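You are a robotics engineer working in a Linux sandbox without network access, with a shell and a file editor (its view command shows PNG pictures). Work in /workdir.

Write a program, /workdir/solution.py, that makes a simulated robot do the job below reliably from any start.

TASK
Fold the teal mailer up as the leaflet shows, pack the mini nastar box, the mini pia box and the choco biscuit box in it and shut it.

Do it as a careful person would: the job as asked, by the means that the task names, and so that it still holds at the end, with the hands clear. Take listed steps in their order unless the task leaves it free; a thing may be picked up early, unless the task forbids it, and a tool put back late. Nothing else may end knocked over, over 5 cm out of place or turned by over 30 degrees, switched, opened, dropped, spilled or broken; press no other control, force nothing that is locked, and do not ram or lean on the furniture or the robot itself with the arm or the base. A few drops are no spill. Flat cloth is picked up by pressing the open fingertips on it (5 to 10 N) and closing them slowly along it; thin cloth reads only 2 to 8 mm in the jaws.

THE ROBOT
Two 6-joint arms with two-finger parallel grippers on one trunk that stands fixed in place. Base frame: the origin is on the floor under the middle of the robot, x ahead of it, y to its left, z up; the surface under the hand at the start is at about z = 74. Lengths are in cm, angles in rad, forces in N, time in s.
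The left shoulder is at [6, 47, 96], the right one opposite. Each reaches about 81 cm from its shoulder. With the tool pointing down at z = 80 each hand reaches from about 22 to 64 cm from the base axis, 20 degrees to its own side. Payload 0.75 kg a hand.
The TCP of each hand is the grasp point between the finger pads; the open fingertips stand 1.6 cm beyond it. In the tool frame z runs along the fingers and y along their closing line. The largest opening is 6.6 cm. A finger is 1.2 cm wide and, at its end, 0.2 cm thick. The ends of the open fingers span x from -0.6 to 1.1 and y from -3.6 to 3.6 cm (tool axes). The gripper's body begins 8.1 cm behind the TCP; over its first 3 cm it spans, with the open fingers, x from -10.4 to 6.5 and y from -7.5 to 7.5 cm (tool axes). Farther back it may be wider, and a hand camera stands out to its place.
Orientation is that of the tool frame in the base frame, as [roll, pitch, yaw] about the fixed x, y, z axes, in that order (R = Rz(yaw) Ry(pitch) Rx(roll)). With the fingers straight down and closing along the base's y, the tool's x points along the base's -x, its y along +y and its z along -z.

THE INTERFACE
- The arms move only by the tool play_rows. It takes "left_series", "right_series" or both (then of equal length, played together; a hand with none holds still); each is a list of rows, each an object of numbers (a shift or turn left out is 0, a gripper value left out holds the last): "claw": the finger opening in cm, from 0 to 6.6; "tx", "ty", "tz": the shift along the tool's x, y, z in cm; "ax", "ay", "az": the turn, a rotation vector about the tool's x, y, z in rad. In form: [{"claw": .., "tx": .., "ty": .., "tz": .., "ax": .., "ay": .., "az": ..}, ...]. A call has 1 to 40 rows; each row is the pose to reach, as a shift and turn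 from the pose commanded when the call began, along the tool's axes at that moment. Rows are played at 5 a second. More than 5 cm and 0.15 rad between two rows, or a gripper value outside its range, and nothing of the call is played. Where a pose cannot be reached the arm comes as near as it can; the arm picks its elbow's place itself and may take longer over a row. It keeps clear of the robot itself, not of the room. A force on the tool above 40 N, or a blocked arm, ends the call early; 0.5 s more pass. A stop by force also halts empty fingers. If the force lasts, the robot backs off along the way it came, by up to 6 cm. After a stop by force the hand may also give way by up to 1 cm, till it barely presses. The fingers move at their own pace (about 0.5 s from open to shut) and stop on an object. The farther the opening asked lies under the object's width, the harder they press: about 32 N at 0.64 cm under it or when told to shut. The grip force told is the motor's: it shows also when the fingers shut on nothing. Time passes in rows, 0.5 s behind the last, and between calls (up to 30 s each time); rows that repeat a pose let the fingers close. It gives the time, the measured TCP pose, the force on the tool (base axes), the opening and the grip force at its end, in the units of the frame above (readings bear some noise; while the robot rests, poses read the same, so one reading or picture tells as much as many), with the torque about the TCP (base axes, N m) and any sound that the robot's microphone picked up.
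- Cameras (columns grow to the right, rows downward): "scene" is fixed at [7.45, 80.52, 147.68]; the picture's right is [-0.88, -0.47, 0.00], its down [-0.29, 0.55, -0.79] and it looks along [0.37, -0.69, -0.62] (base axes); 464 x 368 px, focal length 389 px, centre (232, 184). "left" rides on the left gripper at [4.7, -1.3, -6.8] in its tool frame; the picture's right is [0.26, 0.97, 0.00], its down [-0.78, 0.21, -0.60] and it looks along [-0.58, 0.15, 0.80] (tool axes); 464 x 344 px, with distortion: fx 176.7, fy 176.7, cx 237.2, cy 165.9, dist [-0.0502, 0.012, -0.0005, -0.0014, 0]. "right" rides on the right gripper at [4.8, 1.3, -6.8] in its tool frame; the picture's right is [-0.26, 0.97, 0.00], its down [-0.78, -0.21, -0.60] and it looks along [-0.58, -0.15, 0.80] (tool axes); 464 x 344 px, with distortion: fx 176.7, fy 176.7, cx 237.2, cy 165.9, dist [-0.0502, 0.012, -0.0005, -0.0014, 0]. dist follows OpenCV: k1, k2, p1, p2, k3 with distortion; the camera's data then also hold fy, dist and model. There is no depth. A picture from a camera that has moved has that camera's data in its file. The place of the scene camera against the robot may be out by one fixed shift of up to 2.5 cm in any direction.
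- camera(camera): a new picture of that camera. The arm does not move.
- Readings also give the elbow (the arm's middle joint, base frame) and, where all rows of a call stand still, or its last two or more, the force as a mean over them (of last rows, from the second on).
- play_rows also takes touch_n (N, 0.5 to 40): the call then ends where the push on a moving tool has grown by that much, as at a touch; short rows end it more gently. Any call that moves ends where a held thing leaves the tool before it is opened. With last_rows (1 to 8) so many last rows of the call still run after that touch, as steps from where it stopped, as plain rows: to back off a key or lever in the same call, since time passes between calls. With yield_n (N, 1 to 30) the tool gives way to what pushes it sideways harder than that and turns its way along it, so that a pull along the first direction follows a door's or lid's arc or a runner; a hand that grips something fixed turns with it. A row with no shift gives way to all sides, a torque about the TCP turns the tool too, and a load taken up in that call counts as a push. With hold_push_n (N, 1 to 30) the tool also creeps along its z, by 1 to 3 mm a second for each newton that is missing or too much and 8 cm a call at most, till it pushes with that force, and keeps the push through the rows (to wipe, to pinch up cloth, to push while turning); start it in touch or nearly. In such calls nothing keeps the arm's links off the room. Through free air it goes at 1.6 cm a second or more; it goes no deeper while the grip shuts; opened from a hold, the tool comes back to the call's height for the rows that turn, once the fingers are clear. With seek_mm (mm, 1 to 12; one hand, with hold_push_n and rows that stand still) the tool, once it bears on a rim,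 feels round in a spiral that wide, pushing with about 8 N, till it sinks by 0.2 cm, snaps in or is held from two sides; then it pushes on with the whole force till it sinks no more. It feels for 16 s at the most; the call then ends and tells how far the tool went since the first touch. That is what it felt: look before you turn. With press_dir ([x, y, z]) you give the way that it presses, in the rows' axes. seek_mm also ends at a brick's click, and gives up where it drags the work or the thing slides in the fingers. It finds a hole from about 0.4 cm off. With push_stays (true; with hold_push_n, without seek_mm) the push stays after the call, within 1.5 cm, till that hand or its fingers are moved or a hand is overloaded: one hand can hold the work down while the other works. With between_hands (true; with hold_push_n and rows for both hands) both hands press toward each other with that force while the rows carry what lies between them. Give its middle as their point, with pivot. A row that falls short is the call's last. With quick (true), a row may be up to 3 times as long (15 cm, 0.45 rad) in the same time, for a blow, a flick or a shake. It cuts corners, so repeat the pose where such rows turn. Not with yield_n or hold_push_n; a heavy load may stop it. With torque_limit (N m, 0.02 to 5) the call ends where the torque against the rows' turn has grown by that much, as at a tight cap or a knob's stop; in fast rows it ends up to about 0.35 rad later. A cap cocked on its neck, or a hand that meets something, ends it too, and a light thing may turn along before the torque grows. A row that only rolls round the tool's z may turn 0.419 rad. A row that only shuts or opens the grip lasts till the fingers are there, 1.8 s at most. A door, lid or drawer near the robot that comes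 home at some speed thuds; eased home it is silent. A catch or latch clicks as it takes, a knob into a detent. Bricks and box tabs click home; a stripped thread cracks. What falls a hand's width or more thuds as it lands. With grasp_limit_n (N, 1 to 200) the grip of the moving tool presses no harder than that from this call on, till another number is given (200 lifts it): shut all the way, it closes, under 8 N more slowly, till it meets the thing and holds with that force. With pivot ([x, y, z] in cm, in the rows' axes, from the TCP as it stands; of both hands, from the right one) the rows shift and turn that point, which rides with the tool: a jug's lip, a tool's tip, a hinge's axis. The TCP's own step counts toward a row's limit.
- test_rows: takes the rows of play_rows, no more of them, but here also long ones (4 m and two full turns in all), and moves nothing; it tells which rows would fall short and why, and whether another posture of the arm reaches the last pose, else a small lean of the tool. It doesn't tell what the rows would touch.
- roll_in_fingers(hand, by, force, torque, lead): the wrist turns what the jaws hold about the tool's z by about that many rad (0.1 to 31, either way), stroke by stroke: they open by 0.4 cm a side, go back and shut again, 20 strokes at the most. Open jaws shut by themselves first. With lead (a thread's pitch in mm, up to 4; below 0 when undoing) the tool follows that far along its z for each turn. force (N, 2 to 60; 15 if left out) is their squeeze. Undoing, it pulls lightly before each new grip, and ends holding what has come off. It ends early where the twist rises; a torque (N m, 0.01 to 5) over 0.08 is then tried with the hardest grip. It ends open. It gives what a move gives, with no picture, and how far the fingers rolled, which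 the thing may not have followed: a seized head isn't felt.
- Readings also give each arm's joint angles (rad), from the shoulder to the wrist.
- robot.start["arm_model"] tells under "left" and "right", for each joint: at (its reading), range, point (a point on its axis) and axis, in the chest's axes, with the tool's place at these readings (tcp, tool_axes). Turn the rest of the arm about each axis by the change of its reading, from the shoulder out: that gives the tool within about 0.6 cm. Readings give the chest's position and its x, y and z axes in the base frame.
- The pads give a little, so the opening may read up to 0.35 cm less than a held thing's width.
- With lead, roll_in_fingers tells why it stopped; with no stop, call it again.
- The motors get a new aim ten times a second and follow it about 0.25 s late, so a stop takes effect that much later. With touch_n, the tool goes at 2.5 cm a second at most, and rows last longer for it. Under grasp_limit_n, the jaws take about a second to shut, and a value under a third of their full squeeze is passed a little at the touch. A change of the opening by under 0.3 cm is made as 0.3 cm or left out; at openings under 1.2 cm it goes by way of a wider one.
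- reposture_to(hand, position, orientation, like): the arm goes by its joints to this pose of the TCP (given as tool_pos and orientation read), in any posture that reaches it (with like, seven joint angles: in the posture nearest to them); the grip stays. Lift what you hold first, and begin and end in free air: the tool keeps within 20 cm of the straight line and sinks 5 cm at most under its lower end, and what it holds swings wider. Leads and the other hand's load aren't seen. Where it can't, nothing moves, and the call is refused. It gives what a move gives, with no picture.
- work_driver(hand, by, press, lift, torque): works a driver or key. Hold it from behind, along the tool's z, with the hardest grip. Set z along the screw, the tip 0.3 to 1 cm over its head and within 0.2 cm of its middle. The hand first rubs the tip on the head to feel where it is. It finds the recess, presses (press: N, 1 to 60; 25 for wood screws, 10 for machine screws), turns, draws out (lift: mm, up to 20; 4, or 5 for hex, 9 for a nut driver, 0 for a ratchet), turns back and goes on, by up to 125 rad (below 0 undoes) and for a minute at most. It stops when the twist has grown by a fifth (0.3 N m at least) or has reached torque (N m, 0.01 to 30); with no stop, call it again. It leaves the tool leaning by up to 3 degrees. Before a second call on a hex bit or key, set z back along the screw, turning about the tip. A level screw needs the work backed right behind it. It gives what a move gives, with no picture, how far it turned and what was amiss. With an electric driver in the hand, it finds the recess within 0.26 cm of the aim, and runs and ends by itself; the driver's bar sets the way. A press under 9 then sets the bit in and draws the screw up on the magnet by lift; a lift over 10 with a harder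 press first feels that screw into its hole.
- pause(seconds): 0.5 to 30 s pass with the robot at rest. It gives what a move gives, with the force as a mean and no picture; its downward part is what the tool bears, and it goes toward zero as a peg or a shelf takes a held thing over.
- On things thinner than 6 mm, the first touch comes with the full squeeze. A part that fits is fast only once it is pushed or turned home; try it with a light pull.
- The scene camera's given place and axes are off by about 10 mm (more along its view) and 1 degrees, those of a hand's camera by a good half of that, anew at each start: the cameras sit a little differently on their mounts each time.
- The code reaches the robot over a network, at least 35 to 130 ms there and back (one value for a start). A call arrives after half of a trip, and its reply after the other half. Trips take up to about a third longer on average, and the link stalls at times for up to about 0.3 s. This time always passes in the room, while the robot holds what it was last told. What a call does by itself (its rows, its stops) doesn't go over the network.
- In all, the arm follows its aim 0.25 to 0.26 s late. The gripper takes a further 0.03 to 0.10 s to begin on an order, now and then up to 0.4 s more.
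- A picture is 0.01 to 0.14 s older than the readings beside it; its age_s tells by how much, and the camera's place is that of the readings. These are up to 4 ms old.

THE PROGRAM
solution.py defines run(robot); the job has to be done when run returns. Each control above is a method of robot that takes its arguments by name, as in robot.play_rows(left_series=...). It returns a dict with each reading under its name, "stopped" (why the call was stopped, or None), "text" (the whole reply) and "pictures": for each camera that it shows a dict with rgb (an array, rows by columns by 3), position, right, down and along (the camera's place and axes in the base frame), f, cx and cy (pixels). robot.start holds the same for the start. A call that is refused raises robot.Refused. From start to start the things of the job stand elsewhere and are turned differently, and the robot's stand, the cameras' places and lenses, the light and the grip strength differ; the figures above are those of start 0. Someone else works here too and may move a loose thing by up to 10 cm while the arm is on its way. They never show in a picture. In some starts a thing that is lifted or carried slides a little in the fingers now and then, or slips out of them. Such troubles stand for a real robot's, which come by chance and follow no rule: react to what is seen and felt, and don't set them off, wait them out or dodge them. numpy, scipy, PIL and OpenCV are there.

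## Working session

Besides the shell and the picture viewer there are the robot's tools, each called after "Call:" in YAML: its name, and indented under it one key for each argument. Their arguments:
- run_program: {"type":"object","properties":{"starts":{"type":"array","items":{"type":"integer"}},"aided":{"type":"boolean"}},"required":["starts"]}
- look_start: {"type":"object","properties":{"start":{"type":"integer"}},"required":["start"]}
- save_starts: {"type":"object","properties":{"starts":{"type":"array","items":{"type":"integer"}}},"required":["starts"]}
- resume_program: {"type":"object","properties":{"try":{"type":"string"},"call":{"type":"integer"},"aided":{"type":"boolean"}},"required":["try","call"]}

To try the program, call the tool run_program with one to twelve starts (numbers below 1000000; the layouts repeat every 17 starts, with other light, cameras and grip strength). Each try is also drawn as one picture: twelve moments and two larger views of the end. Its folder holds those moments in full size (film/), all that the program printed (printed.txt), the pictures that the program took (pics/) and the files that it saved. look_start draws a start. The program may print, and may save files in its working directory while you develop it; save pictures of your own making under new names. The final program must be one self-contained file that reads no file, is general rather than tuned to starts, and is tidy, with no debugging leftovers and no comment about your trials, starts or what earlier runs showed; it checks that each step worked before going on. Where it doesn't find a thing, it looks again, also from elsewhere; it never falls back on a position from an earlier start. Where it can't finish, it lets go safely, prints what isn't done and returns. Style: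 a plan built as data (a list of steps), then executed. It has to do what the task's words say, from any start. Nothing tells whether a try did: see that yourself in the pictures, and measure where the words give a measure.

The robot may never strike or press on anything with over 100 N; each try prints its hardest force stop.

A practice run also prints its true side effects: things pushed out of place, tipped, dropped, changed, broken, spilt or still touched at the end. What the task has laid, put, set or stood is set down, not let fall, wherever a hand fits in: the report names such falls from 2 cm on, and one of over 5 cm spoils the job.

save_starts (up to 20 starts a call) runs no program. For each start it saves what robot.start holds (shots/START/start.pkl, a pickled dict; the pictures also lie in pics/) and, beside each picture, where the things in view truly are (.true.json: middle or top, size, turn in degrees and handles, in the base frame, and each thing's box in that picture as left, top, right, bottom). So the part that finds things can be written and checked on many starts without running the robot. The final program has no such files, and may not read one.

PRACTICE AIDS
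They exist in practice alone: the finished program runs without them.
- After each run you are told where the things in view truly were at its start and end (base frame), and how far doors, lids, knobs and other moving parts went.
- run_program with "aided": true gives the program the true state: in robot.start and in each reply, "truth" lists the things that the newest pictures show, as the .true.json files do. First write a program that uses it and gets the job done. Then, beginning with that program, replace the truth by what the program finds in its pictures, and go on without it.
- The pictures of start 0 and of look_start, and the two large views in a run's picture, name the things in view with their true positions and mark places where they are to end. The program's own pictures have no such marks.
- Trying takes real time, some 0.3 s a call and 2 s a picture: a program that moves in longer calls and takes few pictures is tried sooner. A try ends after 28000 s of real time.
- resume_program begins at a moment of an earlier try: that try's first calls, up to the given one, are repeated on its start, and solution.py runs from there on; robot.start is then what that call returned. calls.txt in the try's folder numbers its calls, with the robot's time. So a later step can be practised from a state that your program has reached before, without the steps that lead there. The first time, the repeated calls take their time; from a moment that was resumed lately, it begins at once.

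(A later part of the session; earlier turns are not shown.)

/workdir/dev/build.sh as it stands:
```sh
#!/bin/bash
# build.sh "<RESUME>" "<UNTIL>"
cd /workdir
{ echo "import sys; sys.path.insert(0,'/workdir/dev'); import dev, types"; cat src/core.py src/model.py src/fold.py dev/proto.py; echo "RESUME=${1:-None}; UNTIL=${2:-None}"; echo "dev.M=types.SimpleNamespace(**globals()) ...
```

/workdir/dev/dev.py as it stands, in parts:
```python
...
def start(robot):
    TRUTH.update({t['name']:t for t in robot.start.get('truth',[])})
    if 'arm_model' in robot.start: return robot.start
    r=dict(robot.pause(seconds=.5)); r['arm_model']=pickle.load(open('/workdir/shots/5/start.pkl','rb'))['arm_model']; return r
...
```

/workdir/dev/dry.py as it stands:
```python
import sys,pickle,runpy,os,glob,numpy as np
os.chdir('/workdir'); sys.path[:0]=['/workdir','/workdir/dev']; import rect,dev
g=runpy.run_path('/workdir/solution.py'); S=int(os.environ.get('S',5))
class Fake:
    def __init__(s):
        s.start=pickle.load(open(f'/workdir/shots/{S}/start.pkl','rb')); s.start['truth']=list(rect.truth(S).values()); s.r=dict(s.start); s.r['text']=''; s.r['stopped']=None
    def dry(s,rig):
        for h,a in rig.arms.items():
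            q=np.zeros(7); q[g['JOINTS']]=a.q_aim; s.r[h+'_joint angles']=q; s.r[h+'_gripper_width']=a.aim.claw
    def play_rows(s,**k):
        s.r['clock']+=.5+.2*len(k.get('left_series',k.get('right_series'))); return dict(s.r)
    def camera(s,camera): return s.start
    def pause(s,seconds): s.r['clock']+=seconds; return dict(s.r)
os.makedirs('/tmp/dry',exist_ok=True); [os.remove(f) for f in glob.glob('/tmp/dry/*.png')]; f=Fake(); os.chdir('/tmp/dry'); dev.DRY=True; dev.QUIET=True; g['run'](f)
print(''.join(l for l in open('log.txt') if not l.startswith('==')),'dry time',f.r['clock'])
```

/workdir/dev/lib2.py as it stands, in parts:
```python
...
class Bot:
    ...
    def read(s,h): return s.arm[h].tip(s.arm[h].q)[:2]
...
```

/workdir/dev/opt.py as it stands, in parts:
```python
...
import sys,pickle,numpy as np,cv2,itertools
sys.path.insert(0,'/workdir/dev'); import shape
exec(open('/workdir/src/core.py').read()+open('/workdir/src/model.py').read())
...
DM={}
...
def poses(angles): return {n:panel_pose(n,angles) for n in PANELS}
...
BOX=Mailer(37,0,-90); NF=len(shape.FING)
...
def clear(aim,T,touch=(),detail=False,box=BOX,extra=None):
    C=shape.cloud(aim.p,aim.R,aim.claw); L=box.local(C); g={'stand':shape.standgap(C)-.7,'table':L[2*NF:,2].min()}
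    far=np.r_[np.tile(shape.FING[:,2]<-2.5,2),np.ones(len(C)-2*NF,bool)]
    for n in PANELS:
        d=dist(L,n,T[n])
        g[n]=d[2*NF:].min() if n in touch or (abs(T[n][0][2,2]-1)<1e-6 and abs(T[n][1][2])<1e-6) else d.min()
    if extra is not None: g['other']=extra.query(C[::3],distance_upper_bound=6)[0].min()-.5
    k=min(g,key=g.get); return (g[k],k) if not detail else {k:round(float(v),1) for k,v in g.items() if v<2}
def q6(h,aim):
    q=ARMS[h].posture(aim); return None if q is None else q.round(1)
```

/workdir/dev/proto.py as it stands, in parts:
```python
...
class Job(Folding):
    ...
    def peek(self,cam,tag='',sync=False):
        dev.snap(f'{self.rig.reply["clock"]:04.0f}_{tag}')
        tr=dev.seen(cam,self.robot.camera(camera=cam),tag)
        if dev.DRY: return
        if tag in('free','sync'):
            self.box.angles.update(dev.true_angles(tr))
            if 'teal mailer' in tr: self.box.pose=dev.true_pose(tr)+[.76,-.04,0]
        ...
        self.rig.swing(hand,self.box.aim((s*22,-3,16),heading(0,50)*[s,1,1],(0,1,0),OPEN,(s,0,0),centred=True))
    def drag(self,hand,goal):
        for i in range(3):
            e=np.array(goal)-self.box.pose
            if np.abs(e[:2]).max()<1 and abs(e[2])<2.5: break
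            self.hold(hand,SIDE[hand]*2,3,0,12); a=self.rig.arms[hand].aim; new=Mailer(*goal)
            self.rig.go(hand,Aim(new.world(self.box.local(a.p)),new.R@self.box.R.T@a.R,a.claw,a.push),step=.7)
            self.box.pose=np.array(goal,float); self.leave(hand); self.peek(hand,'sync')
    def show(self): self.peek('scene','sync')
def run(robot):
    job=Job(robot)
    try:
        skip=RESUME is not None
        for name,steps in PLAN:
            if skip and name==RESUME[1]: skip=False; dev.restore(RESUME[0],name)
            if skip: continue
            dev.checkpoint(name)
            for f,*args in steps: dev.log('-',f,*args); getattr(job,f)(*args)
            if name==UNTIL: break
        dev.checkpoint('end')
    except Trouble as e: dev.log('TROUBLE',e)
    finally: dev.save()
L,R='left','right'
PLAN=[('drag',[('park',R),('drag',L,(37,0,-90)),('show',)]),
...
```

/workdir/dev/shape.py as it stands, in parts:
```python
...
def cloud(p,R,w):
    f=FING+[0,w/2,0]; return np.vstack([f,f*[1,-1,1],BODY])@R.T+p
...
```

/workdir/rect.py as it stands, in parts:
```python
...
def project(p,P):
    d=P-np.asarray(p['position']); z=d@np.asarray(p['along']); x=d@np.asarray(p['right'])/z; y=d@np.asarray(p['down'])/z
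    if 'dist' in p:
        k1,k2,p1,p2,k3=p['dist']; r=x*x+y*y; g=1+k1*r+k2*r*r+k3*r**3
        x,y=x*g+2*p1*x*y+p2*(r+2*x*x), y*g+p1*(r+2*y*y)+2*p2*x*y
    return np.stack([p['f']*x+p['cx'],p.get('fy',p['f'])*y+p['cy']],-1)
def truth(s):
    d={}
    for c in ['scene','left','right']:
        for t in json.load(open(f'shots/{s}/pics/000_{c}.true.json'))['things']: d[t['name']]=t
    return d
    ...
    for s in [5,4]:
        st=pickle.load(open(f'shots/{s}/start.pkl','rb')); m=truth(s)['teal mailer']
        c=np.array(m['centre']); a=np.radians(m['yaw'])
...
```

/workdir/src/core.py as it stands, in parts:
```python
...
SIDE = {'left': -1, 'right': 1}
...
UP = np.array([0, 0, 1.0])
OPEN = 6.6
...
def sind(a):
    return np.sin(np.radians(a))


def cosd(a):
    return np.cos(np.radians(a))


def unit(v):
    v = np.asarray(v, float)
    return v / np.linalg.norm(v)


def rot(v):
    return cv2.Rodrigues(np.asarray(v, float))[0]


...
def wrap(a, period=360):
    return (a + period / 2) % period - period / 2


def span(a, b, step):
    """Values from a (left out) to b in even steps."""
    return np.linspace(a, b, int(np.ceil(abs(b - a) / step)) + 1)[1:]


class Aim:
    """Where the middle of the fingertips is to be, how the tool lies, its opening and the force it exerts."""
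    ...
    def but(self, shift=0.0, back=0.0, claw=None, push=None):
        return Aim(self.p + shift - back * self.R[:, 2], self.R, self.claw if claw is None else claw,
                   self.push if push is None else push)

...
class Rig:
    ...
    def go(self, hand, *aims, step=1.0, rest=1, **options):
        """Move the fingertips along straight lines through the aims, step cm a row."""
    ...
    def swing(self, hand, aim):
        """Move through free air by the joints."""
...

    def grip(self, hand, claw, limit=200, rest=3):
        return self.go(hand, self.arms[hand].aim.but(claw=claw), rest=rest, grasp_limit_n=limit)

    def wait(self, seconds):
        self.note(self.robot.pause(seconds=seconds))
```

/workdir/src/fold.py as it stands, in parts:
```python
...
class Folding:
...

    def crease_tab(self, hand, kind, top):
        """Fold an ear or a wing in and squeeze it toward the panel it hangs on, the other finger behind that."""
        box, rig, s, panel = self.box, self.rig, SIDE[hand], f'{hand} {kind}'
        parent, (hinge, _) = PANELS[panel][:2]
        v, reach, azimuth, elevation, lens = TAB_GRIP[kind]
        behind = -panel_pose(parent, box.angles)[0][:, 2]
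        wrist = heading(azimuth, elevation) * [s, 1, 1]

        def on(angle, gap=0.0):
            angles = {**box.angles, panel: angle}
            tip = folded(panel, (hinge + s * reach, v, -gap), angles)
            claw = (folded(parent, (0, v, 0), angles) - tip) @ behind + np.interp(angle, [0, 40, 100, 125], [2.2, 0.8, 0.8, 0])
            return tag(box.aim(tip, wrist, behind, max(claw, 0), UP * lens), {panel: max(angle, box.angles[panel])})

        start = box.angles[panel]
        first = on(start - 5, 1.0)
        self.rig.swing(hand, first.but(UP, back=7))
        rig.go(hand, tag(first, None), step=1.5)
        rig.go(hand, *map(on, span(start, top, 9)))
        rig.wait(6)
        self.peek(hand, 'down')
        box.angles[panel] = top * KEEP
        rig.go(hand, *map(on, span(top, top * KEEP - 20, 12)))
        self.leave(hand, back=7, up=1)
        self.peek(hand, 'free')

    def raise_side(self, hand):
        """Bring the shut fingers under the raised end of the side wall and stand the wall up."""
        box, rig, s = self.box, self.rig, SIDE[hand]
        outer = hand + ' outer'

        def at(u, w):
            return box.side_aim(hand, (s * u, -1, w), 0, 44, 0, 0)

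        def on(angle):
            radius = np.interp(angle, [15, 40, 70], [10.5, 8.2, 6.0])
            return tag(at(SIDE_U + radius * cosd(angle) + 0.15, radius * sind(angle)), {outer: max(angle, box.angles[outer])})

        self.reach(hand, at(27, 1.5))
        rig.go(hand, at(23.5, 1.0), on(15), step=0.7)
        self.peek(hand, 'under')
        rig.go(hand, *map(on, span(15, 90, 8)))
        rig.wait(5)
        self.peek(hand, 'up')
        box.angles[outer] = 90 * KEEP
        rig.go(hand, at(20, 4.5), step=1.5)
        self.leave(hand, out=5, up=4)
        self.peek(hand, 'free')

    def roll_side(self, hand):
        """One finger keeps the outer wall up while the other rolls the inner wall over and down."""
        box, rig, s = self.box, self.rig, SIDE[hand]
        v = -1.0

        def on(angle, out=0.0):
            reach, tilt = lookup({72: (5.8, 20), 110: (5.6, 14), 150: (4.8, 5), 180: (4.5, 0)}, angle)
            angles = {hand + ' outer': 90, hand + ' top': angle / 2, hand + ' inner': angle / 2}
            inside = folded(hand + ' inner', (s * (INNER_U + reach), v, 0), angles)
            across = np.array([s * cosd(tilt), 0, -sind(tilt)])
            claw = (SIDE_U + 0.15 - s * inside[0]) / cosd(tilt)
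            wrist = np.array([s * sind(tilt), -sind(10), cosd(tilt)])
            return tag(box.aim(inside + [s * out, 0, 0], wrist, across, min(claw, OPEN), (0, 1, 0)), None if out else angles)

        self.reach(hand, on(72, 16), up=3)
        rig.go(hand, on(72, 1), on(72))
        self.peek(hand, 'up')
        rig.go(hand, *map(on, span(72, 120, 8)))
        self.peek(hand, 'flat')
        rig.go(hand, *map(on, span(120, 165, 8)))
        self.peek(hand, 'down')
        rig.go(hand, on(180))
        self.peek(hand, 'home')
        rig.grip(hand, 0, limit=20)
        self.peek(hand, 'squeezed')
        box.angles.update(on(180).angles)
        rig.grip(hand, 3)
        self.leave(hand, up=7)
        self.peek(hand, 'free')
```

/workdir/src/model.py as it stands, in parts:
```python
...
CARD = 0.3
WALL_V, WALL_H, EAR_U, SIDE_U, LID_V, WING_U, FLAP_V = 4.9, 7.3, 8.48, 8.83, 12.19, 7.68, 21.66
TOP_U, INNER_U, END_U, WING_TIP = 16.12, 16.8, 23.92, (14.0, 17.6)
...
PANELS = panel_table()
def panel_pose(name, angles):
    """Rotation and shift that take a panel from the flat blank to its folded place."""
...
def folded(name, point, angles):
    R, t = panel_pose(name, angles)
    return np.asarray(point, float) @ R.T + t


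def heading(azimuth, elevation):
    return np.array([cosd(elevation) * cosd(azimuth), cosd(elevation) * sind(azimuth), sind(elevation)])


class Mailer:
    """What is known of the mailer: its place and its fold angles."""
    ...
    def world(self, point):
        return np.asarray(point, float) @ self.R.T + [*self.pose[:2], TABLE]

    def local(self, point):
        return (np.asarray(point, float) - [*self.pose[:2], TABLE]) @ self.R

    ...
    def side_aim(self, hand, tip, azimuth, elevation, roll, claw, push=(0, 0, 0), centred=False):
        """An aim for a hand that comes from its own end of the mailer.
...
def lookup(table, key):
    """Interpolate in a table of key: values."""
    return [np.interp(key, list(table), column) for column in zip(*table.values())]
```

```bash
cd /workdir; cat > /tmp/t2.py <<'EOF'
import sys; sys.path.insert(0,'/workdir')
exec(open('/workdir/dev/opt.py').read()); import rect
S=4; tiles=[]
for s in range(17):
    t=rect.truth(s); im=np.full((70*S,130*S,3),255,np.uint8); f=lambda P:np.int32(np.c_[(65-P[:,1])*S,(80-P[:,0])*S])
    for n,(_,_,_,o) in PANELS.items(): cv2.polylines(im,[f(BOX.world(np.c_[np.array(o),np.zeros(len(o))]))],True,(200,200,200),1)
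    if 'teal mailer' in t:
        m=t['teal mailer']; B=Mailer(*m['centre'][:2],m['yaw'])
        for n,(_,_,_,o) in PANELS.items(): cv2.polylines(im,[f(B.world(np.c_[np.array(o),np.zeros(len(o))]))],True,(150,150,0),1)
    for n,c in(('mini nastar box',(0,200,230)),('mini pia box',(60,0,220)),('choco biscuit box',(20,50,100))):
        if n in t:
            g=t[n]; B=Mailer(*g['centre'][:2],g['yaw']); a,b=g['size'][0]/2,g['size'][1]/2
            cv2.fillPoly(im,[f(B.world([(a,b,0),(-a,b,0),(-a,-b,0),(a,-b,0)]))],c)
    cv2.putText(im,str(s),(5,25),0,.9,(0,0,0),2); cv2.rectangle(im,(0,0),(130*S-1,70*S-1),(0,0,0),1); tiles.append(im)
tiles.append(tiles[0]*0+255)
cv2.imwrite('/tmp/lay.png',cv2.resize(np.vstack([np.hstack(tiles[i:i+3]) for i in range(0,18,3)]),None,fx=.62,fy=.62,interpolation=cv2.INTER_AREA))
EOF
python3 /tmp/t2.py; cat rect.py
```

```text
import json,pickle,sys,cv2
import numpy as np
def project(p,P):
    d=P-np.asarray(p['position']); z=d@np.asarray(p['along']); x=d@np.asarray(p['right'])/z; y=d@np.asarray(p['down'])/z
    if 'dist' in p:
        k1,k2,p1,p2,k3=p['dist']; r=x*x+y*y; g=1+k1*r+k2*r*r+k3*r**3
        x,y=x*g+2*p1*x*y+p2*(r+2*x*x), y*g+p1*(r+2*y*y)+2*p2*x*y
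    return np.stack([p['f']*x+p['cx'],p.get('fy',p['f'])*y+p['cy']],-1)
def truth(s):
    d={}
    for c in ['scene','left','right']:
        for t in json.load(open(f'shots/{s}/pics/000_{c}.true.json'))['things']: d[t['name']]=t
    return d
if __name__=='__main__':
    out=[]
    for s in [5,4]:
        st=pickle.load(open(f'shots/{s}/start.pkl','rb')); m=truth(s)['teal mailer']
        c=np.array(m['centre']); a=np.radians(m['yaw'])
        R=np.array([[np.cos(a),-np.sin(a),0],[np.sin(a),np.cos(a),0],[0,0,1]])
        u,v=np.meshgrid(np.arange(-30,30,1/15),np.arange(34,-18,-1/15))
        P=np.stack([u,v,0*u+.15],-1)@R.T+c
        p=st['pictures']['scene']; q=project(p,P).astype(np.float32)
        out.append(cv2.remap(p['rgb'],q[...,0],q[...,1],cv2.INTER_CUBIC))
    cv2.imwrite('r.png',np.hstack(out)[...,::-1])
```

View /tmp/lay.png

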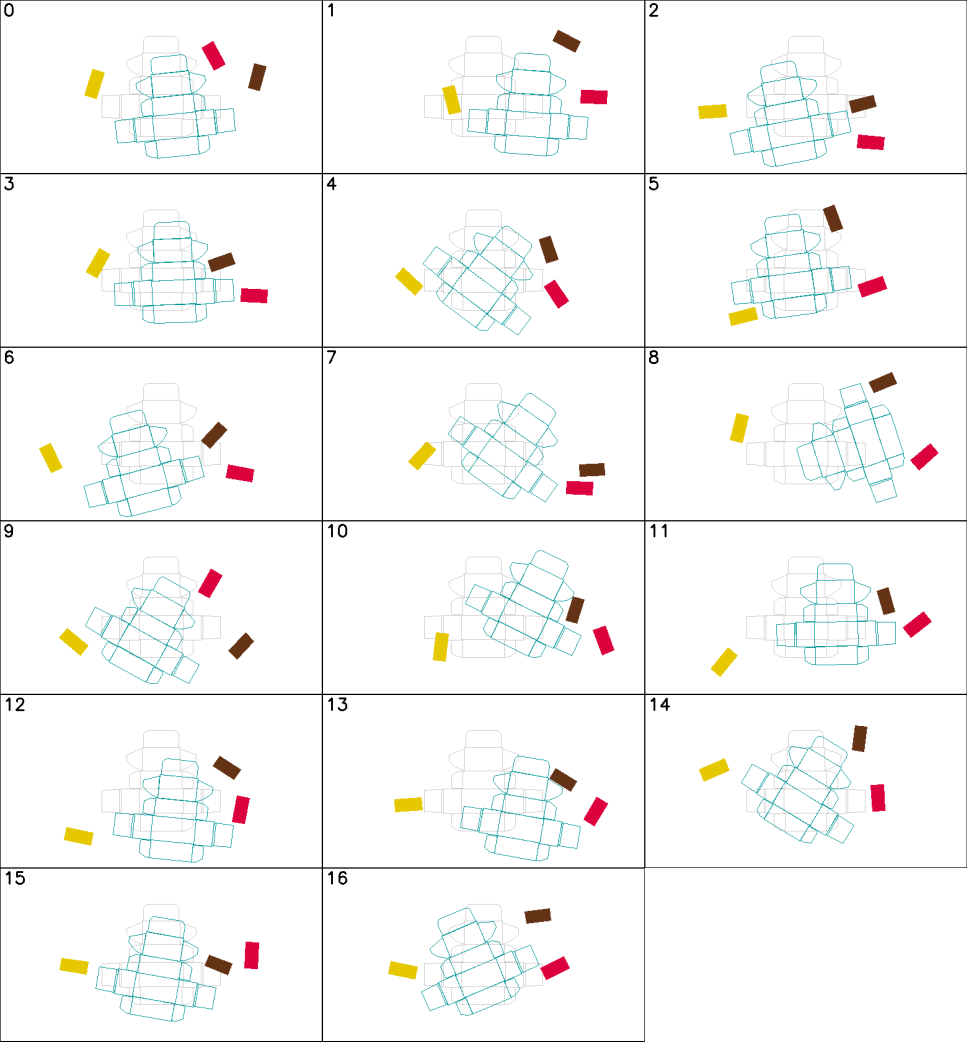

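```bash
cd /workdir; cat > /tmp/t3.py <<'EOF'
import sys; sys.path.insert(0,'/workdir')
import rect,pickle,cv2,numpy as np
S=2; tiles=[]
for s in range(17):
    st=pickle.load(open(f'shots/{s}/start.pkl','rb')); y,x=np.meshgrid(np.arange(80,-80,-1/S),np.arange(95,0,-1/S)); P=np.stack([x,y,0*x+74],-1)
    p=st['pictures']['scene']; q=rect.project(p,P).astype(np.float32); im=cv2.remap(p['rgb'],q[...,0],q[...,1],cv2.INTER_LINEAR)
    for a in(-60,-40,0,40,60): 
        for b in(20,40,60): cv2.circle(im,((80-a)*S,(95-b)*S),2,(255,0,0),-1)
    cv2.putText(im,str(s),(5,20),0,.6,(255,255,0),2); tiles.append(im)
    print(s,np.round(p['position']),round(p['f']),end='; ')
tiles.append(tiles[0]*0)
cv2.imwrite('/tmp/lay.png',np.vstack([np.hstack(tiles[i:i+3]) for i in range(0,18,3)])[...,::-1])
EOF
python3 /tmp/t3.py
```

```text
0 [  7.  81. 148.] 389; 1 [ -3.   9. 214.] 506; 2 [  4.  17. 180.] 406; 3 [ 12.  -2. 187.] 442; 4 [ 14.   1. 171.] 449; 5 [  6.   9. 182.] 437; 6 [-11. -52. 151.] 419; 7 [ -4.  71. 138.] 373; 8 [ 25.  78. 139.] 438; 9 [ 21.  86. 142.] 404; 10 [ 19.  20. 182.] 389; 11 [ 10.  -7. 181.] 383; 12 [ 23.   1. 180.] 392; 13 [ 10. -12. 183.] 403; 14 [ 25. -15. 179.] 352; 15 [ 23.  26. 187.] 389; 16 [  8.  22. 181.] 416; 
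```

View /tmp/lay.png

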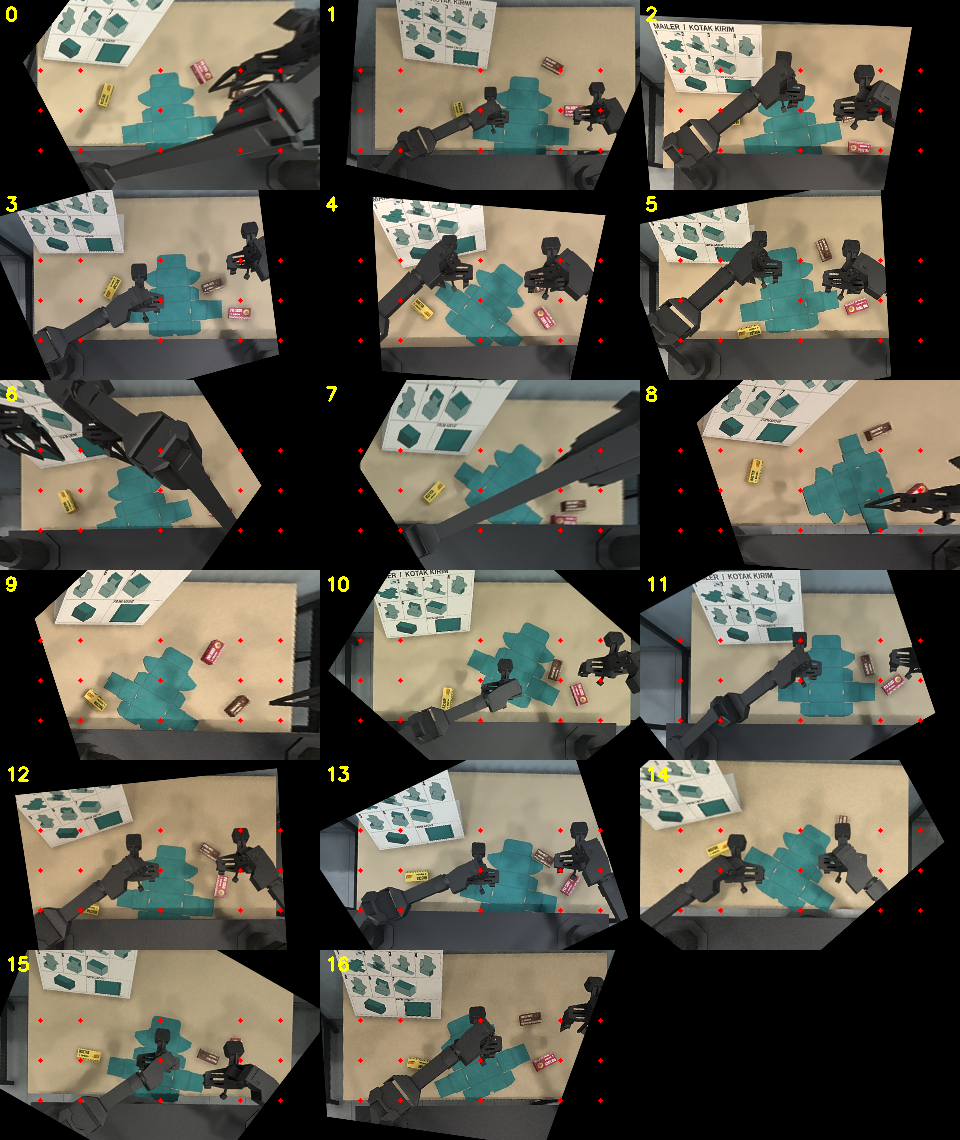

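```bash
cd /workdir; cat > /tmp/t1.py <<'EOF'
exec(open('/workdir/dev/opt.py').read())
s=1;h='right';wall='back';t=1
def earrange(aim,a):
    L=BOX.local(shape.cloud(aim.p,aim.R,aim.claw))[:2*NF]; out=''
    for e in range(-45,50,5):
        T=panel_pose('right back ear',{'back':a,'right back ear':e}); P=(L-T[1])@T[0]; i=np.clip(((P[:,:2]+35)*10).astype(int),0,699)
        hit=((DM['right back ear'][i[:,1],i[:,0]]<.05)&(np.abs(P[:,2]-.15)<.25)&(P[:,0]>10)).any(); out+='#' if hit else ('0' if e==0 else '.')
    return out
for a,r,cands in ((45,5.6,[(-5,22,-5,6.6),(0,20,-25,6.6),(10,18,-30,6.6)]),(65,6,[(8,16,-45,5),(15,16,-55,4),(20,15,-60,3)]),(85,6,[(25,18,-80,2),(25,15,-80,2),(30,16,-85,2.5)]),(100,5.7,[(28,21,-95,1.5),(28,19,-95,2.5)]),(115,5.5,[(28,24,-105,2.5),(24,24,-105,2)]),(130,5.2,[(28,29,-108,2.5),(24,28,-110,3)]),(150,5,[(28,32,-110,2.8),(24,32,-112,3.5),(30,32,-115,4)])):
    ang={'front':88,wall:a,'lid':min(0,(142-a)*2)}; T=poses(ang); tip=folded(wall,(7.2,4.9+r,-.1-.6*max(0,cosd(1.2*a))),ang)
    for az,el,roll,claw in cands:
        aim=BOX.side_aim(h,tip,az,el,roll,claw); print(a,(az,el,roll,claw),earrange(aim,a),clear(aim,T,(wall,'right back ear'),True),q6(h,aim))
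EOF
python3 /tmp/t1.py | tr -d "'"
```

```text
45 (-5, 22, -5, 6.6) ##################. {lid: 1.2, right wing: 1.2} [ 0.5  0.8  1.7  1.8  0.9 -1. ]
45 (0, 20, -25, 6.6) #############...... {lid: 0.9, right wing: 0.7} [ 0.5  0.8  1.7  1.7  1.  -1.3]
45 (10, 18, -30, 6.6) ##########......... {lid: 0.9, right wing: 0.9} [ 0.4  0.9  1.5  1.6  1.2 -1.3]
65 (8, 16, -45, 5) #########0......... {lid: 0.6, right wing: 0.8} [ 0.5  0.9  1.6  1.6  1.2 -1.7]
65 (15, 16, -55, 4) #######..0......... {lid: 0.5, right wing: 0.7} [ 0.4  0.9  1.5  1.5  1.2 -1.8]
65 (20, 15, -60, 3) #####....0........# {lid: 0.5, right wing: 0.6} [ 0.4  1.   1.4  1.4  1.3 -1.8]
85 (25, 18, -80, 2) ##.......0.######## {lid: 0.5, right wing: 0.0} [ 0.4  1.   1.4  1.3  1.3 -2.2]
85 (25, 15, -80, 2) ##.......0######### {lid: 0.6, right wing: 0.0} [ 0.4  1.   1.4  1.4  1.4 -2.2]
85 (30, 16, -85, 2.5) #........0######### {lid: 0.5, right wing: 0.0} [ 0.4  1.   1.3  1.3  1.4 -2.2]
100 (28, 21, -95, 1.5) ......############# {lid: 0.8, right wing: 0.1} [ 0.5  0.9  1.4  1.3  1.3 -2.4]
100 (28, 19, -95, 2.5) #........########## {lid: 0.8, right wing: 0.3} [ 0.5  0.9  1.4  1.3  1.4 -2.4]
115 (28, 24, -105, 2.5) ........########### {lid: 1.0, right wing: 0.5} [ 0.5  0.9  1.5  1.3  1.3 -2.6]
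115 (24, 24, -105, 2) #.......########### {lid: 1.0, right wing: 0.3} [ 0.5  0.9  1.6  1.3  1.2 -2.6]
130 (28, 29, -108, 2.5) .......############ {lid: 1.4, right wing: 0.7} [ 0.5  0.8  1.6  1.2  1.2 -2.7]
130 (24, 28, -110, 3) .........0######### {table: 1.9, lid: 1.4, right wing: 0.6, right top: 1.7, right inner: 1.6} [ 0.5  0.8  1.6  1.3  1.1 -2.7]
150 (28, 32, -110, 2.8) .......############ {table: 1.2, lid: 1.6, right wing: 0.7, right outer: 1.4, right top: 1.1, right inner: 0.9} [ 0.5  0.8  1.6  1.2  1.1 -2.7]
150 (24, 32, -112, 3.5) #........0.######## {table: 1.1, lid: 1.8, right front ear: 1.7, right wing: 0.6, right outer: 1.5, right top: 1.1, right inner: 0.8} [ 0.5  0.8  1.7  1.3  1.1 -2.8]
150 (30, 32, -115, 4) .........0.######## {table: 0.9, lid: 1.8, right wing: 1.2, right outer: 1.2, right top: 0.9, right inner: 0.7} [ 0.5  0.9  1.6  1.2  1.1 -2.8]
```

```bash
cd /workdir; python3 - <<'EOF'
f=open('src/fold.py').read()
ct=f[f.index('    def crease_tab'):f.index('    def raise_side')]
roll=f[f.index('    def roll_side'):]
head='''

BACK_GRIP = {        # angle of the back wall: the finger's distance from the hinge, azimuth, elevation, roll, opening
    15: (4.9, 0, 37, 0, OPEN), 45: (5.3, 0, 20, -20, OPEN), 65: (5.6, 14, 14, -55, 4.5), 85: (5.7, 24, 12, -80, 2.2),
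    100: (5.5, 28, 16, -95, 2.0), 115: (5.3, 28, 23, -105, 2.5), 130: (5.1, 28, 28, -110, 3), 150: (5, 29, 32, -113, 3.6)}
TAB_GRIP = {         # where the finger presses (v, distance from the hinge), azimuth, elevation, side of the camera
    'back ear': (8.4, 2.8, -10, 23, -1), 'front ear': (-8.0, 2.8, 0, 55, 1), 'wing': (17.2, 3.2, 0, 12, 1)}
KEEP = 0.59          # part of a fold that stays after it was held for some seconds
SPRING = 0.25        # N cm by which a wall's crease resists, for each degree of the fold


def tag(aim, angles):  #DEV
    aim.angles = angles  #DEV
    return aim  #DEV


class Folding:
    """The moves that fold the mailer."""

    def reach(self, hand, aim, back=0.0, up=5.0):
        """Swing to a place clear of the aim and come to it in a straight line."""
        self.rig.swing(hand, aim.but(UP * up, back))
        self.rig.go(hand, aim, step=1.5)

    def leave(self, hand, back=0.0, up=5.0, out=0.0):
        aim = self.rig.arms[hand].aim.but(push=(0, 0, 0))
        self.rig.go(hand, aim, aim.but(UP * up + self.box.R @ [SIDE[hand] * out, 0, 0], back), step=2, rest=0)

    def hold(self, hand, u, v, azimuth=0, force=22, elevation=57, roll=90, claw=OPEN):
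        """Press the blank on the table with the fingertips."""
        aim = self.box.side_aim(hand, (u, v, CARD + 0.5 * cosd(elevation)), azimuth, elevation, roll, claw, centred=True)
        self.reach(hand, aim.but(UP), up=8)
        self.rig.go(hand, aim, aim.but(push=-UP * force), step=0.4, rest=2)

    def pinch_front(self, hand, force=16):
        """Hold the box down by its upright front wall."""
        point = folded('front', (SIDE[hand] * 3.5, -9.9, CARD / 2), self.box.angles)
        aim = self.box.side_aim(hand, point, 0, 55, 90, 4, centred=True)
        self.reach(hand, aim, up=6)
        self.rig.grip(hand, 0)
        self.rig.go(hand, aim.but(claw=0, push=-UP * force))

    def let_go(self, hand):
        self.rig.go(hand, self.rig.arms[hand].aim.but(push=(0, 0, 0)))
        self.rig.grip(hand, 4, rest=1)
        self.leave(hand, up=6)

    def pry(self, hand, panel, edge, outward, lens, folds):
        """Raise a flat panel by its cut edge: the closing jaw presses on the edge and friction carries it."""
        box, rig = self.box, self.rig
        edge, outward = np.array([*edge, 0.05]), np.array([*outward, 0])

        def at(tip, claw=OPEN, push=(0, 0, 0)):
            return box.aim(tip, outward * cosd(81) + UP * sind(81), -outward, OPEN, lens, push).but(claw=claw)

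        self.reach(hand, at(edge + outward + 1.15 * UP))
        rig.go(hand, at(edge + 0.7 * outward + 0.05 * UP), at(edge + 0.1 * outward),
               at(edge - 0.1 * outward, push=-8 * outward), step=0.3)
        rig.grip(hand, 0, limit=9)
        path = []
        for f in span(0, 1, 0.1):
            angles = {name: angle * f for name, angle in folds.items()}
            tilt = sum(angles.values())
            path.append(tag(at(folded(panel, edge, angles), 0, -8 * cosd(tilt) * outward - 3 * sind(tilt) * UP), angles))
        rig.go(hand, *path, step=0.5)
        rig.wait(3)
        self.peek(hand, 'pried')
        rig.grip(hand, OPEN, rest=1)
        rig.go(hand, rig.arms[hand].aim.but(box.R @ (2.5 * outward + UP), push=(0, 0, 0)))
        self.leave(hand, up=3)
        box.angles.update({name: angle * 0.5 for name, angle in folds.items()})
        self.peek(hand, 'free')

    def swing_front(self, hand, top):
        """Bring one finger behind the raised edge of the front wall and swing the wall in."""
        box, rig, s = self.box, self.rig, SIDE[hand]
        start = box.angles['front']

        def on(angle, gap=0.0, load=1.0):
            radius = np.interp(angle, [30, 90, 130], [6.2, 5.9, 6.0])
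            R = panel_pose('front', {'front': angle})[0]
            gap += 0.1 + 1.2 * max(0, sind(75 - angle))
            tip = folded('front', (s * 4, -WALL_V - radius, -gap), {'front': angle})
            push = R[:, 2] * load * SPRING * max(0, min(angle, 2.4 * (angle - start))) / radius
            wrist = np.array([s * 0.2, -0.2, 1])
            return tag(box.aim(tip, wrist, (0, 1, 0), OPEN, (-s, 0, 0), push), {'front': max(angle, box.angles['front'])})

        first = on(start, 0.5)
        self.reach(hand, first.but(box.R @ [0, -1.8, 0]), up=5)
        self.peek(hand, 'under')
        rig.go(hand, first, *map(on, span(start, top, 8)))
        rig.trim(hand)
        rig.wait(6)
        self.peek(hand, 'up')
        box.angles['front'] = top * KEEP
        rig.go(hand, *[on(a, load=0) for a in span(top, top * KEEP - 18, 10)], step=1.5)
        self.leave(hand, up=5)
        self.peek(hand, 'free')

    def swing_back(self, hand, top):
        """Take the end of the back wall between the fingers (one under its raised ear) and swing the wall in."""
        box, rig, s = self.box, self.rig, SIDE[hand]
        start = box.angles['back']

        def on(angle, u=7.2, load=1.0):
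            radius, *grip = lookup(BACK_GRIP, angle)
            R = panel_pose('back', {'back': angle})[0]
            tip = folded('back', (s * u, WALL_V + radius, -0.1 - 0.6 * max(0, cosd(1.2 * angle))), {'back': angle})
            force = load * SPRING * max(0, min(angle, 2.4 * (angle - start))) / radius
            push = force * (R[:, 2] - np.interp(angle, [50, 70, 110, 130], [0, 0.7, 0.7, 0]) * R[:, 1])
            return tag(box.side_aim(hand, tip, *grip, push), {'back': max(angle, box.angles['back'])})

        if start < 30:
            def at(u, w):
                return box.side_aim(hand, (s * u, 9.6, w), *BACK_GRIP[15][1:])

            self.reach(hand, at(14.2, 1.5))
            rig.go(hand, at(13.8, 0.7), at(10.3, 0.7), at(8.8, 1.1), on(15), step=0.6)
        else:
            self.reach(hand, on(start - 12, 17), up=2, back=2)
            rig.go(hand, on(start - 12), step=1.5)
        self.peek(hand, 'under')
        if top > 120:  #DEV
            rig.go(hand, *map(on, span(max(start, 15), 100, 6))); self.peek(hand, 'mid')  #DEV
        rig.go(hand, *map(on, span(100 if top > 120 else max(start, 15), top, 6)))
        rig.trim(hand)
        rig.wait(6)
        self.peek(hand, 'up')
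        box.angles['back'] = top * KEEP
        end = on(top * KEEP - 8, load=0).but(claw=4.5)
        rig.go(hand, *[on(a, load=0) for a in span(top, top * KEEP, 10)], end, step=1.5)
        self.leave(hand, back=8, up=0)
        self.peek(hand, 'free')

'''
side='''    def raise_side(self, hand):
        """Slide one finger under the raised end of the side wall and stand the wall up."""
        box, rig, s = self.box, self.rig, SIDE[hand]
        outer = hand + ' outer'

        def at(u, w, roll=0):
            return box.side_aim(hand, (s * u, -3, w), 0, 37, roll, OPEN)

        def on(angle):
            radius, roll = lookup({5: (10.3, 0), 28: (9.8, 0), 36: (7.5, -15), 55: (6.3, -45)}, angle)
            return tag(at(SIDE_U + radius * cosd(angle) + 0.15, radius * sind(angle), roll), {outer: max(angle - 10, box.angles[outer])})

        self.reach(hand, at(25.5, 1.5))
        rig.go(hand, at(24, 0.8), on(5), step=0.7)
        rig.go(hand, *map(on, span(5, 36, 4)))
        self.peek(hand, 'under')
        rig.go(hand, *map(on, span(36, 90, 8)))
        rig.trim(hand)
        rig.wait(5)
        self.peek(hand, 'up')
        box.angles[outer] = 90 * KEEP
        rig.go(hand, at(19, 4.5, -45), step=1.5)
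        self.leave(hand, out=5, up=4)
        self.peek(hand, 'free')

'''
open('src/fold.py','w').write(head+ct+side+roll)
c=open('src/core.py').read()
c=c.replace('''    def grip(self, hand, claw, limit=200, rest=3):
        return self.go(hand, self.arms[hand].aim.but(claw=claw), rest=rest, grasp_limit_n=limit)
''','''    def trim(self, hand, tolerance=0.15):
        """Shift the command until the soft arm has truly come to its aim."""
        arm = self.arms[hand]
        goal = arm.aim.p
        for _ in range(3):
            error = goal - arm.tip(arm.q)[0]
            if np.linalg.norm(error) < tolerance or not self.go(hand, arm.aim.but(np.clip(0.8 * error, -1, 1))):
                break

    def grip(self, hand, claw, limit=200, rest=3):
        return self.go(hand, self.arms[hand].aim.but(claw=claw), rest=rest, grasp_limit_n=limit)
''')
open('src/core.py','w').write(c)
p=open('dev/proto.py').read()
a=p.index("    def drag"); b=p.index("    def show")
p=p[:a]+'''    def drag(self,hand,goal):
        for i in range(3):
            e=np.array(goal)-self.box.pose
            if np.abs(e[:2]).max()<1.2 and abs(e[2])<4: break
            self.hold(hand,SIDE[hand]*3,3,0,10,88); a=self.rig.arms[hand].aim; new=Mailer(*goal); new.pose[2]+=2*np.sign(e[2])
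            to=new.world(self.box.local(a.p)); f=a.push+6*unit(to-a.p)
            self.rig.go(hand,a.but(push=f),Aim(to,new.R@self.box.R.T@a.R,a.claw,f),step=.7)
            self.box.pose=np.array(goal,float); self.leave(hand); self.peek(hand,'sync')
    def shift(self,hand,name,x,y,yaw):
        t=dev.TRUTH[name]; rig=self.rig
        def at(x,y,yaw,claw):
            for k in (0,180):
                g=Mailer(x,y,yaw+k)
                if (g.R[:,0]@(rig.arms[hand].points[1]-[x,y,96]))>0: break
            lean=0 if np.hypot(x-6,y+47*SIDE[hand])<56 else 28
            return g.aim((0,0,.7),heading(0,90-lean),(0,1,0),claw,(1,0,0),centred=True),lean
        a,lean=at(t['centre'][0]+.76,t['centre'][1],t['yaw'],OPEN)
        self.reach(hand,a.but(2.5*UP),up=5); rig.trim(hand); self.peek(hand,'good'); a=rig.arms[hand].aim.but(-2.5*UP)
        rig.go(hand,a,step=.6); rig.grip(hand,0,limit=8,rest=6); dev.log('   grip',rig.arms[hand].width)
        b=Aim((x,y,a.p[2]),rot(UP*np.radians(wrap(yaw-t['yaw'],180)))@a.R,0); a=a.but(claw=0)
        rig.go(hand,a.but(3*UP),b.but(3*UP),b,step=1.5); rig.grip(hand,OPEN); self.leave(hand,up=8); self.peek(hand,'put'); dev.log('   ',dev.TRUTH[name]['centre'],dev.TRUTH[name]['yaw'])
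'''+p[b:]
a=p.index("PLAN=[")
p=p[:a]+'''PLAN=[('goods',[('shift',R,'mini pia box',30,-43,90),('shift',R,'choco biscuit box',54,-36,-160)]),
 ('drag',[('park',R),('drag',L,(36.5,0,-90)),('show',)]),
 ('pry front',[('hold',L,-5,1.3,12),('pry',R,'front',(4,-12.2),(0,-1),(-1,0,0),{'front':50})]),
 ('raise front',[('swing_front',R,85),('leave',L)]),
 ('crease front',[('hold',L,-4,9,10),('swing_front',R,148)]),
 ('pry back',[('pry',R,'right back ear',(12.86,8),(1,0),(0,-1,0),{'right back ear':50}),('leave',L)]),
 ('raise back',[('hold',L,-4.5,-1.7,0,22,80,180,0),('swing_back',R,82),('leave',L,0,9)]),
 ('crease back',[('hold',L,-14.5,0.8,0,28),('swing_back',R,148),('leave',L),('show',)]),
 ('right ears',[('pinch_front',L),('crease_tab',R,'back ear',158),('crease_tab',R,'front ear',158),('let_go',L)]),
 ('left ears',[('park',L),('pinch_front',R),('crease_tab',L,'back ear',158),('crease_tab',L,'front ear',158),('show',)]),
 ('pry left',[('pry',L,'left inner',(-END_U,-2.6),(-1,0),(0,-1,0),{'left top':14,'left inner':46})]),
 ('raise left',[('raise_side',L)]),
 ('roll left',[('roll_side',L),('show',)]),
]
'''
open('dev/proto.py','w').write(p)
EOF
cat > dev/dr.sh <<'EOF'
#!/bin/bash
cd /workdir; python3 dev/dry.py | sed -E 's/ fing-(left|right) (back|front) ear:[0-9.]+@[0-9]+//' | grep -v -E 'CLOSE . \[[^]]*\] [0-9]+$' | awk '/^- /{h=$0;next}{if(h!=""){print h;h=""};print}' | cut -c1-170
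EOF
chmod +x dev/dr.sh; dev/build.sh; dev/dr.sh
```

```text
- shift right mini pia box 30 -43 90
   grip 0.0
    [34.4, -26.7, 74.8] 109.0
- shift right choco biscuit box 54 -36 -160
   grip 0.0
   CLOSE r [44.  12.   0.7] 23 j5:0.7@22
   CLOSE r [44.  12.   0.7] 4 j5:0.7@0
   CLOSE r [44.  12.   8.7] 5 j5:0.7@0
    [61.8, -10.9, 74.8] -160.0
- pry right front (4, -12.2) (0, -1) (-1, 0, 0) {'front': 50}
   CLOSE r [ 4.  -9.9  1.7] 5 stand:0.1@4
   CLOSE r [ 4.  -8.8  0.6] 11 stand:0.2@0
- swing_front right 85
   CLOSE r [ 4.1 -9.8  1.9] 5 stand:-0.1@4
   CLOSE r [ 4.1 -2.4  6.7] 12 stand:0.7@0
- swing_back right 148
   CLOSE r [ 8.3 -0.5  2.4] 9 other-left wing:0.6@2
   CLOSE r [7.6 4.9 6.1] 15 other-left wing:0.6@4
- pinch_front left
   CLOSE l [-3.5 -5.1  5.1] 4 fing-front:0.9@0
   CLOSE l [-3.5 -5.1  5.1] 7 fing-front:0.9@0
- crease_tab right back ear 158
   CLOSE r [6.  4.5 3.7] 17 other-front:0.6@0 body-right wing:0.5@16 fing-back:0.7@16 fing-right wing:1.0@16
   CLOSE r [9.7 4.2 3.8] 9 other-front:0.6@0 body-right wing:0.7@0
- crease_tab right front ear 158
   CLOSE r [ 6.  -4.5  3.3] 19 other-front:0.6@0
   CLOSE r [ 9.5 -4.2  3.3] 9 other-front:0.6@0
- let_go left
   CLOSE l [-3.5 -5.1  5.1] 7 fing-front:0.9@0
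- pinch_front right
   CLOSE r [ 3.5 -5.1  5.1] 4 fing-front:0.9@0
   CLOSE r [ 3.5 -5.1  5.1] 7 fing-front:0.9@0
- crease_tab left back ear 158
   CLOSE l [-11.2   6.9   3.6] 6 body-left inner:1.0@4
   CLOSE l [-6.   4.5  3.7] 20 other-front:0.6@0 body-left wing:0.5@18 fing-back:0.7@18 fing-left wing:1.0@18
   CLOSE l [-9.7  4.2  3.8] 9 other-front:0.6@0 fing-back:1.0@0 body-left wing:0.7@0
- crease_tab left front ear 158
   CLOSE l [-6.  -4.5  3.3] 19 other-front:0.6@0
   CLOSE l [-9.5 -4.2  3.3] 9 other-front:0.6@0
- pry left left inner (-23.92, -2.6) (-1, 0) (0, -1, 0) {'left top': 14, 'left inner': 46}
   CLOSE l [-17.2  -2.6   6.9] 21 other-front:0.6@0
- raise_side left
   CLOSE l [-17.3  -3.    3.5] 11 other-front:0.6@4
   CLOSE l [-13.1  -3.9   7. ] 11 other-front:0.6@0 fing-left inner:0.7@0
   CLOSE l [-7.6 -5.3  8.2] 10 other-front:0.6@0 fing-left inner:0.8@4
   CLOSE l [-17.6  -5.3   6.4] 8 fing-left inner:0.7@0
- roll_side left
   CLOSE l [-6.  -1.   8.8] 17 fing-left inner:0.7@14 other-front:0.6@16
   CLOSE l [-6.2 -1.   4.6] 7 other-front:0.6@0
   CLOSE l [-7.9 -1.   3. ] 7 other-front:0.6@0
   CLOSE l [-8.5 -1.   2.9] 2 other-front:0.6@0
   CLOSE l [-8.5 -1.   2.9] 4 body-left inner:0.2@0
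- show
 dry time 389.8
```

```bash
cd /workdir; sed -i 's/(36.5,0,-90)/(37.5,0,-90)/' dev/proto.py; sed -i 's/wrist = np.array(\[s \* 0.2, -0.2, 1\])/wrist = np.array([s * 0.2, -0.14, 1])/' src/fold.py; dev/build.sh None "'crease back'"; dev/dr.sh | tail -8
```

```text
   CLOSE r [44.  12.   0.7] 4 j5:0.7@0
   CLOSE r [44.  12.   8.7] 5 j5:0.7@0
    [61.8, -10.9, 74.8] -160.0
- swing_back right 148
   CLOSE r [ 8.3 -0.5  2.4] 9 other-left wing:0.6@2
   CLOSE r [7.6 4.9 6.1] 15 other-left wing:0.6@4
- show
 dry time 224.60000000000005
```

Call:
run_program:
  starts: [5]
  aided: true

```text
start 5: the program ran to its end; ended at 190 s after 87 calls; force stops 4, the hardest at 50 N; side effects: none; picture: runs/021_start5/film.png
truly, at the start (base frame, cm): teal mailer middle [34.9, 5.8, 74.1], turned -82.0 degrees; mini nastar box middle [22.4, 25.3, 74.8], turned 104.0 degrees; teal mailer inside top [35.2, 5.9, 74.3], turned -82.0 degrees; mini pia box middle [34.4, -26.7, 74.8], turned 109.0 degrees; choco biscuit box middle [61.8, -10.9, 74.8], turned -160.0 degrees; teal mailer left back ear middle [41.6, 17.5, 74.1], turned to 0.0 degrees (shut 90.0, open 0.0); teal mailer left outer wall middle [33.1, 18.2, 74.1], turned to -0.0 degrees (shut 90.0, open 0.0); teal mailer left wall top middle [32.5, 22.1, 74.1], turned to 0.0 degrees (shut 90.0, open 0.0); teal mailer back wall middle [43.3, 7.0, 74.1], turned to -0.0 degrees (shut 90.0, open 0.0); teal mailer left inner wall middle [32.0, 26.0, 74.1], turned to 0.0 degrees (shut 90.0, open 0.0); teal mailer left lid wing middle [50.0, 18.4, 74.1], turned to 0.0 degrees (shut 90.0, open 0.0); teal mailer left front ear middle [25.0, 15.1, 74.1], turned to -0.0 degrees (shut 90.0, open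 0.0); teal mailer right wall top middle [37.2, -10.5, 74.1], turned to 0.0 degrees (shut 90.0, open 0.0); teal mailer right inner wall middle [37.8, -14.4, 74.1], turned to 0.0 degrees (shut 90.0, open 0.0); teal mailer right outer wall middle [36.6, -6.6, 74.1], turned to -0.0 degrees (shut 90.0, open 0.0); teal mailer right front ear middle [28.1, -5.9, 74.1], turned to -0.0 degrees (shut 90.0, open 0.0)
truly, at the end (base frame, cm): teal mailer middle [38.7, 7.3, 74.2], turned -85.0 degrees; mini nastar box middle [22.4, 25.3, 74.8], turned 104.0 degrees; teal mailer inside top [39.1, 7.3, 74.3], turned -85.0 degrees; mini pia box middle [28.9, -42.5, 74.8], turned 90.0 degrees; choco biscuit box middle [53.1, -35.9, 74.8], turned -160.0 degrees; teal mailer right back ear middle [48.0, -2.6, 74.2], turned to -0.0 degrees (shut 90.0, open 0.0); teal mailer left outer wall middle [37.6, 19.7, 74.2], turned to -0.0 degrees (shut 90.0, open 0.0); teal mailer back wall middle [47.2, 8.0, 74.2], turned to -0.0 degrees (shut 90.0, open 0.0); teal mailer right lid wing middle [56.3, -1.6, 74.2], turned to 0.0 degrees (shut 90.0, open 0.0); teal mailer front wall middle [30.2, 6.5, 74.2], turned to 0.3 degrees (shut 90.0, open 0.0); teal mailer left front ear middle [29.4, 17.2, 74.2], turned to 0.0 degrees (shut 90.0, open 0.0); teal mailer lid middle [55.6, 8.7, 74.2], turned to 0.0 degrees (shut 90.0, open 0.0); teal mailer left back ear middle [46.1, 18.6, 74.2], turned to 0.1 degrees (shut 90.0, open 0.0); teal mailer left wall top middle [37.3, 23.7, 74.2], turned to -0.0 degrees (shut 90.0, open 0.0); teal mailer right outer wall middle [39.8, -5.2, 74.2], turned to 0.0 degrees (shut 90.0, open 0.0); teal mailer right wall top middle [40.1, -9.2, 74.2], turned to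 0.0 degrees (shut 90.0, open 0.0)
truly, parts that move: teal mailer left back ear turns from 90 (shut) to 0 (open) degrees: 0 at the start, 0 to 0.1 on the way, 0.1 at the end; teal mailer left outer wall turns from 90 (shut) to 0 (open) degrees: -0 at the start, -0 to -0 on the way, -0 at the end; teal mailer left wall top turns from 90 (shut) to 0 (open) degrees: 0 at the start, 0 to 0 on the way, -0 at the end; teal mailer back wall turns from 90 (shut) to 0 (open) degrees: -0 at the start, -0 to -0 on the way, -0 at the end; teal mailer left inner wall turns from 90 (shut) to 0 (open) degrees: 0 at the start, 0 to 0 on the way, -0 at the end; teal mailer left lid wing turns from 90 (shut) to 0 (open) degrees: 0 at the start, 0 to 0 on the way, 0 at the end; teal mailer left front ear turns from 90 (shut) to 0 (open) degrees: -0 at the start, -0 to -0 on the way, 0 at the end; teal mailer right wall top turns from 90 (shut) to 0 (open) degrees: 0 at the start, 0 to 0 on the way, 0 at the end
```

```bash
cd /workdir; cat > dev/ev.sh <<'EOF'
#!/bin/bash
# events of the newest run
d=$(ls -d /workdir/runs/* | tail -${2:-1} | head -1); grep -E -v '^[0-9]+ [lr] \[' $d/log.txt | grep -v -E '^- (leave|park|show)' | cut -c1-130 | tail -${1:-80}; grep STOP $d/log.txt | cut -c1-120
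EOF
chmod +x dev/ev.sh; dev/ev.sh
```

```text
== goods at 0.0
- shift right mini pia box 30 -43 90
  see r good  [ 34.9   5.8 -82. ] 
   grip 4.93
  see r put  [ 34.9   5.8 -81.9] 
    [28.9, -42.5, 74.8] 90.0
- shift right choco biscuit box 54 -36 -160
  see r good  [ 34.9   5.8 -82. ] 
   grip 4.66
  see r put  [ 34.9   5.8 -81.9] 
    [53.1, -35.9, 74.8] -160.0
== drag at 44.1
- drag left (37.5, 0, -90)
  see l sync  [ 36.9   0.2 -88.1] 
  see s sync  [ 36.9   0.2 -88.1] 
== pry front at 60.9
- hold left -5 1.3 12
- pry right front (4, -12.2) (0, -1) (-1, 0, 0) {'front': 50}
  see r pried  [ 39.6   1.  -76.7] 
  see r free  [ 39.6   1.  -76.8] 
== raise front at 100.2
- swing_front right 85
    ['stopped in row 5 (right hand): the force on the tool passed its limit at 42 N (the readings are from after the stop); the co
  see r under  [ 39.6   1.  -76.8] 
    ['stopped in row 4 (right hand): the force on the tool passed its limit at 49 N (the readings are from after the stop); the co
  see r up  [ 39.6   1.  -76.7] 
  see r free  [ 39.6   1.  -76.7] 
== crease front at 118.9
- hold left -4 9 10
- swing_front right 148
    ['stopped in row 5 (right hand): the force on the tool passed its limit at 44 N (the readings are from after the stop); the co
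  see r under  [ 39.6   0.9 -76.7] 
    ['stopped in row 4 (right hand): the force on the tool passed its limit at 50 N (the readings are from after the stop); the co
  see r up  [ 39.6   0.9 -76.7] 
  see r free  [ 39.6   0.9 -76.7] 
== pry back at 141.5
- pry right right back ear (12.86, 8) (1, 0) (0, -1, 0) {'right back ear': 50}
  see r pried  [ 38.7   7.  -85.2] 
  see r free  [ 38.7   7.  -85.2] 
== raise back at 169.0
- hold left -4.5 -1.7 0 22 80 180 0
- swing_back right 82
  see r under  [ 38.7   7.3 -85.1] 
TROUBLE the right hand cannot reach [45. -0. 80.]
103 r [4.1 -9.6 -1.3] e 0.06 0.10 1.74 F -0 -0 4 w 6.59 STOP stopped in row 5 (right hand): the force on the tool passed
105 r [4.1 -2.4 6.5] e -0.02 -7.06 -6.02 F -2 3 5 w 6.61 STOP stopped in row 4 (right hand): the force on the tool passe
128 r [4.1 -9.6 -1.3] e 0.03 -0.34 1.80 F 2 -0 4 w 6.61 STOP stopped in row 5 (right hand): the force on the tool passed
129 r [4.1 3.3 4.0] e -0.05 -13.26 -3.52 F -1 3 4 w 6.61 STOP stopped in row 4 (right hand): the force on the tool passe
```

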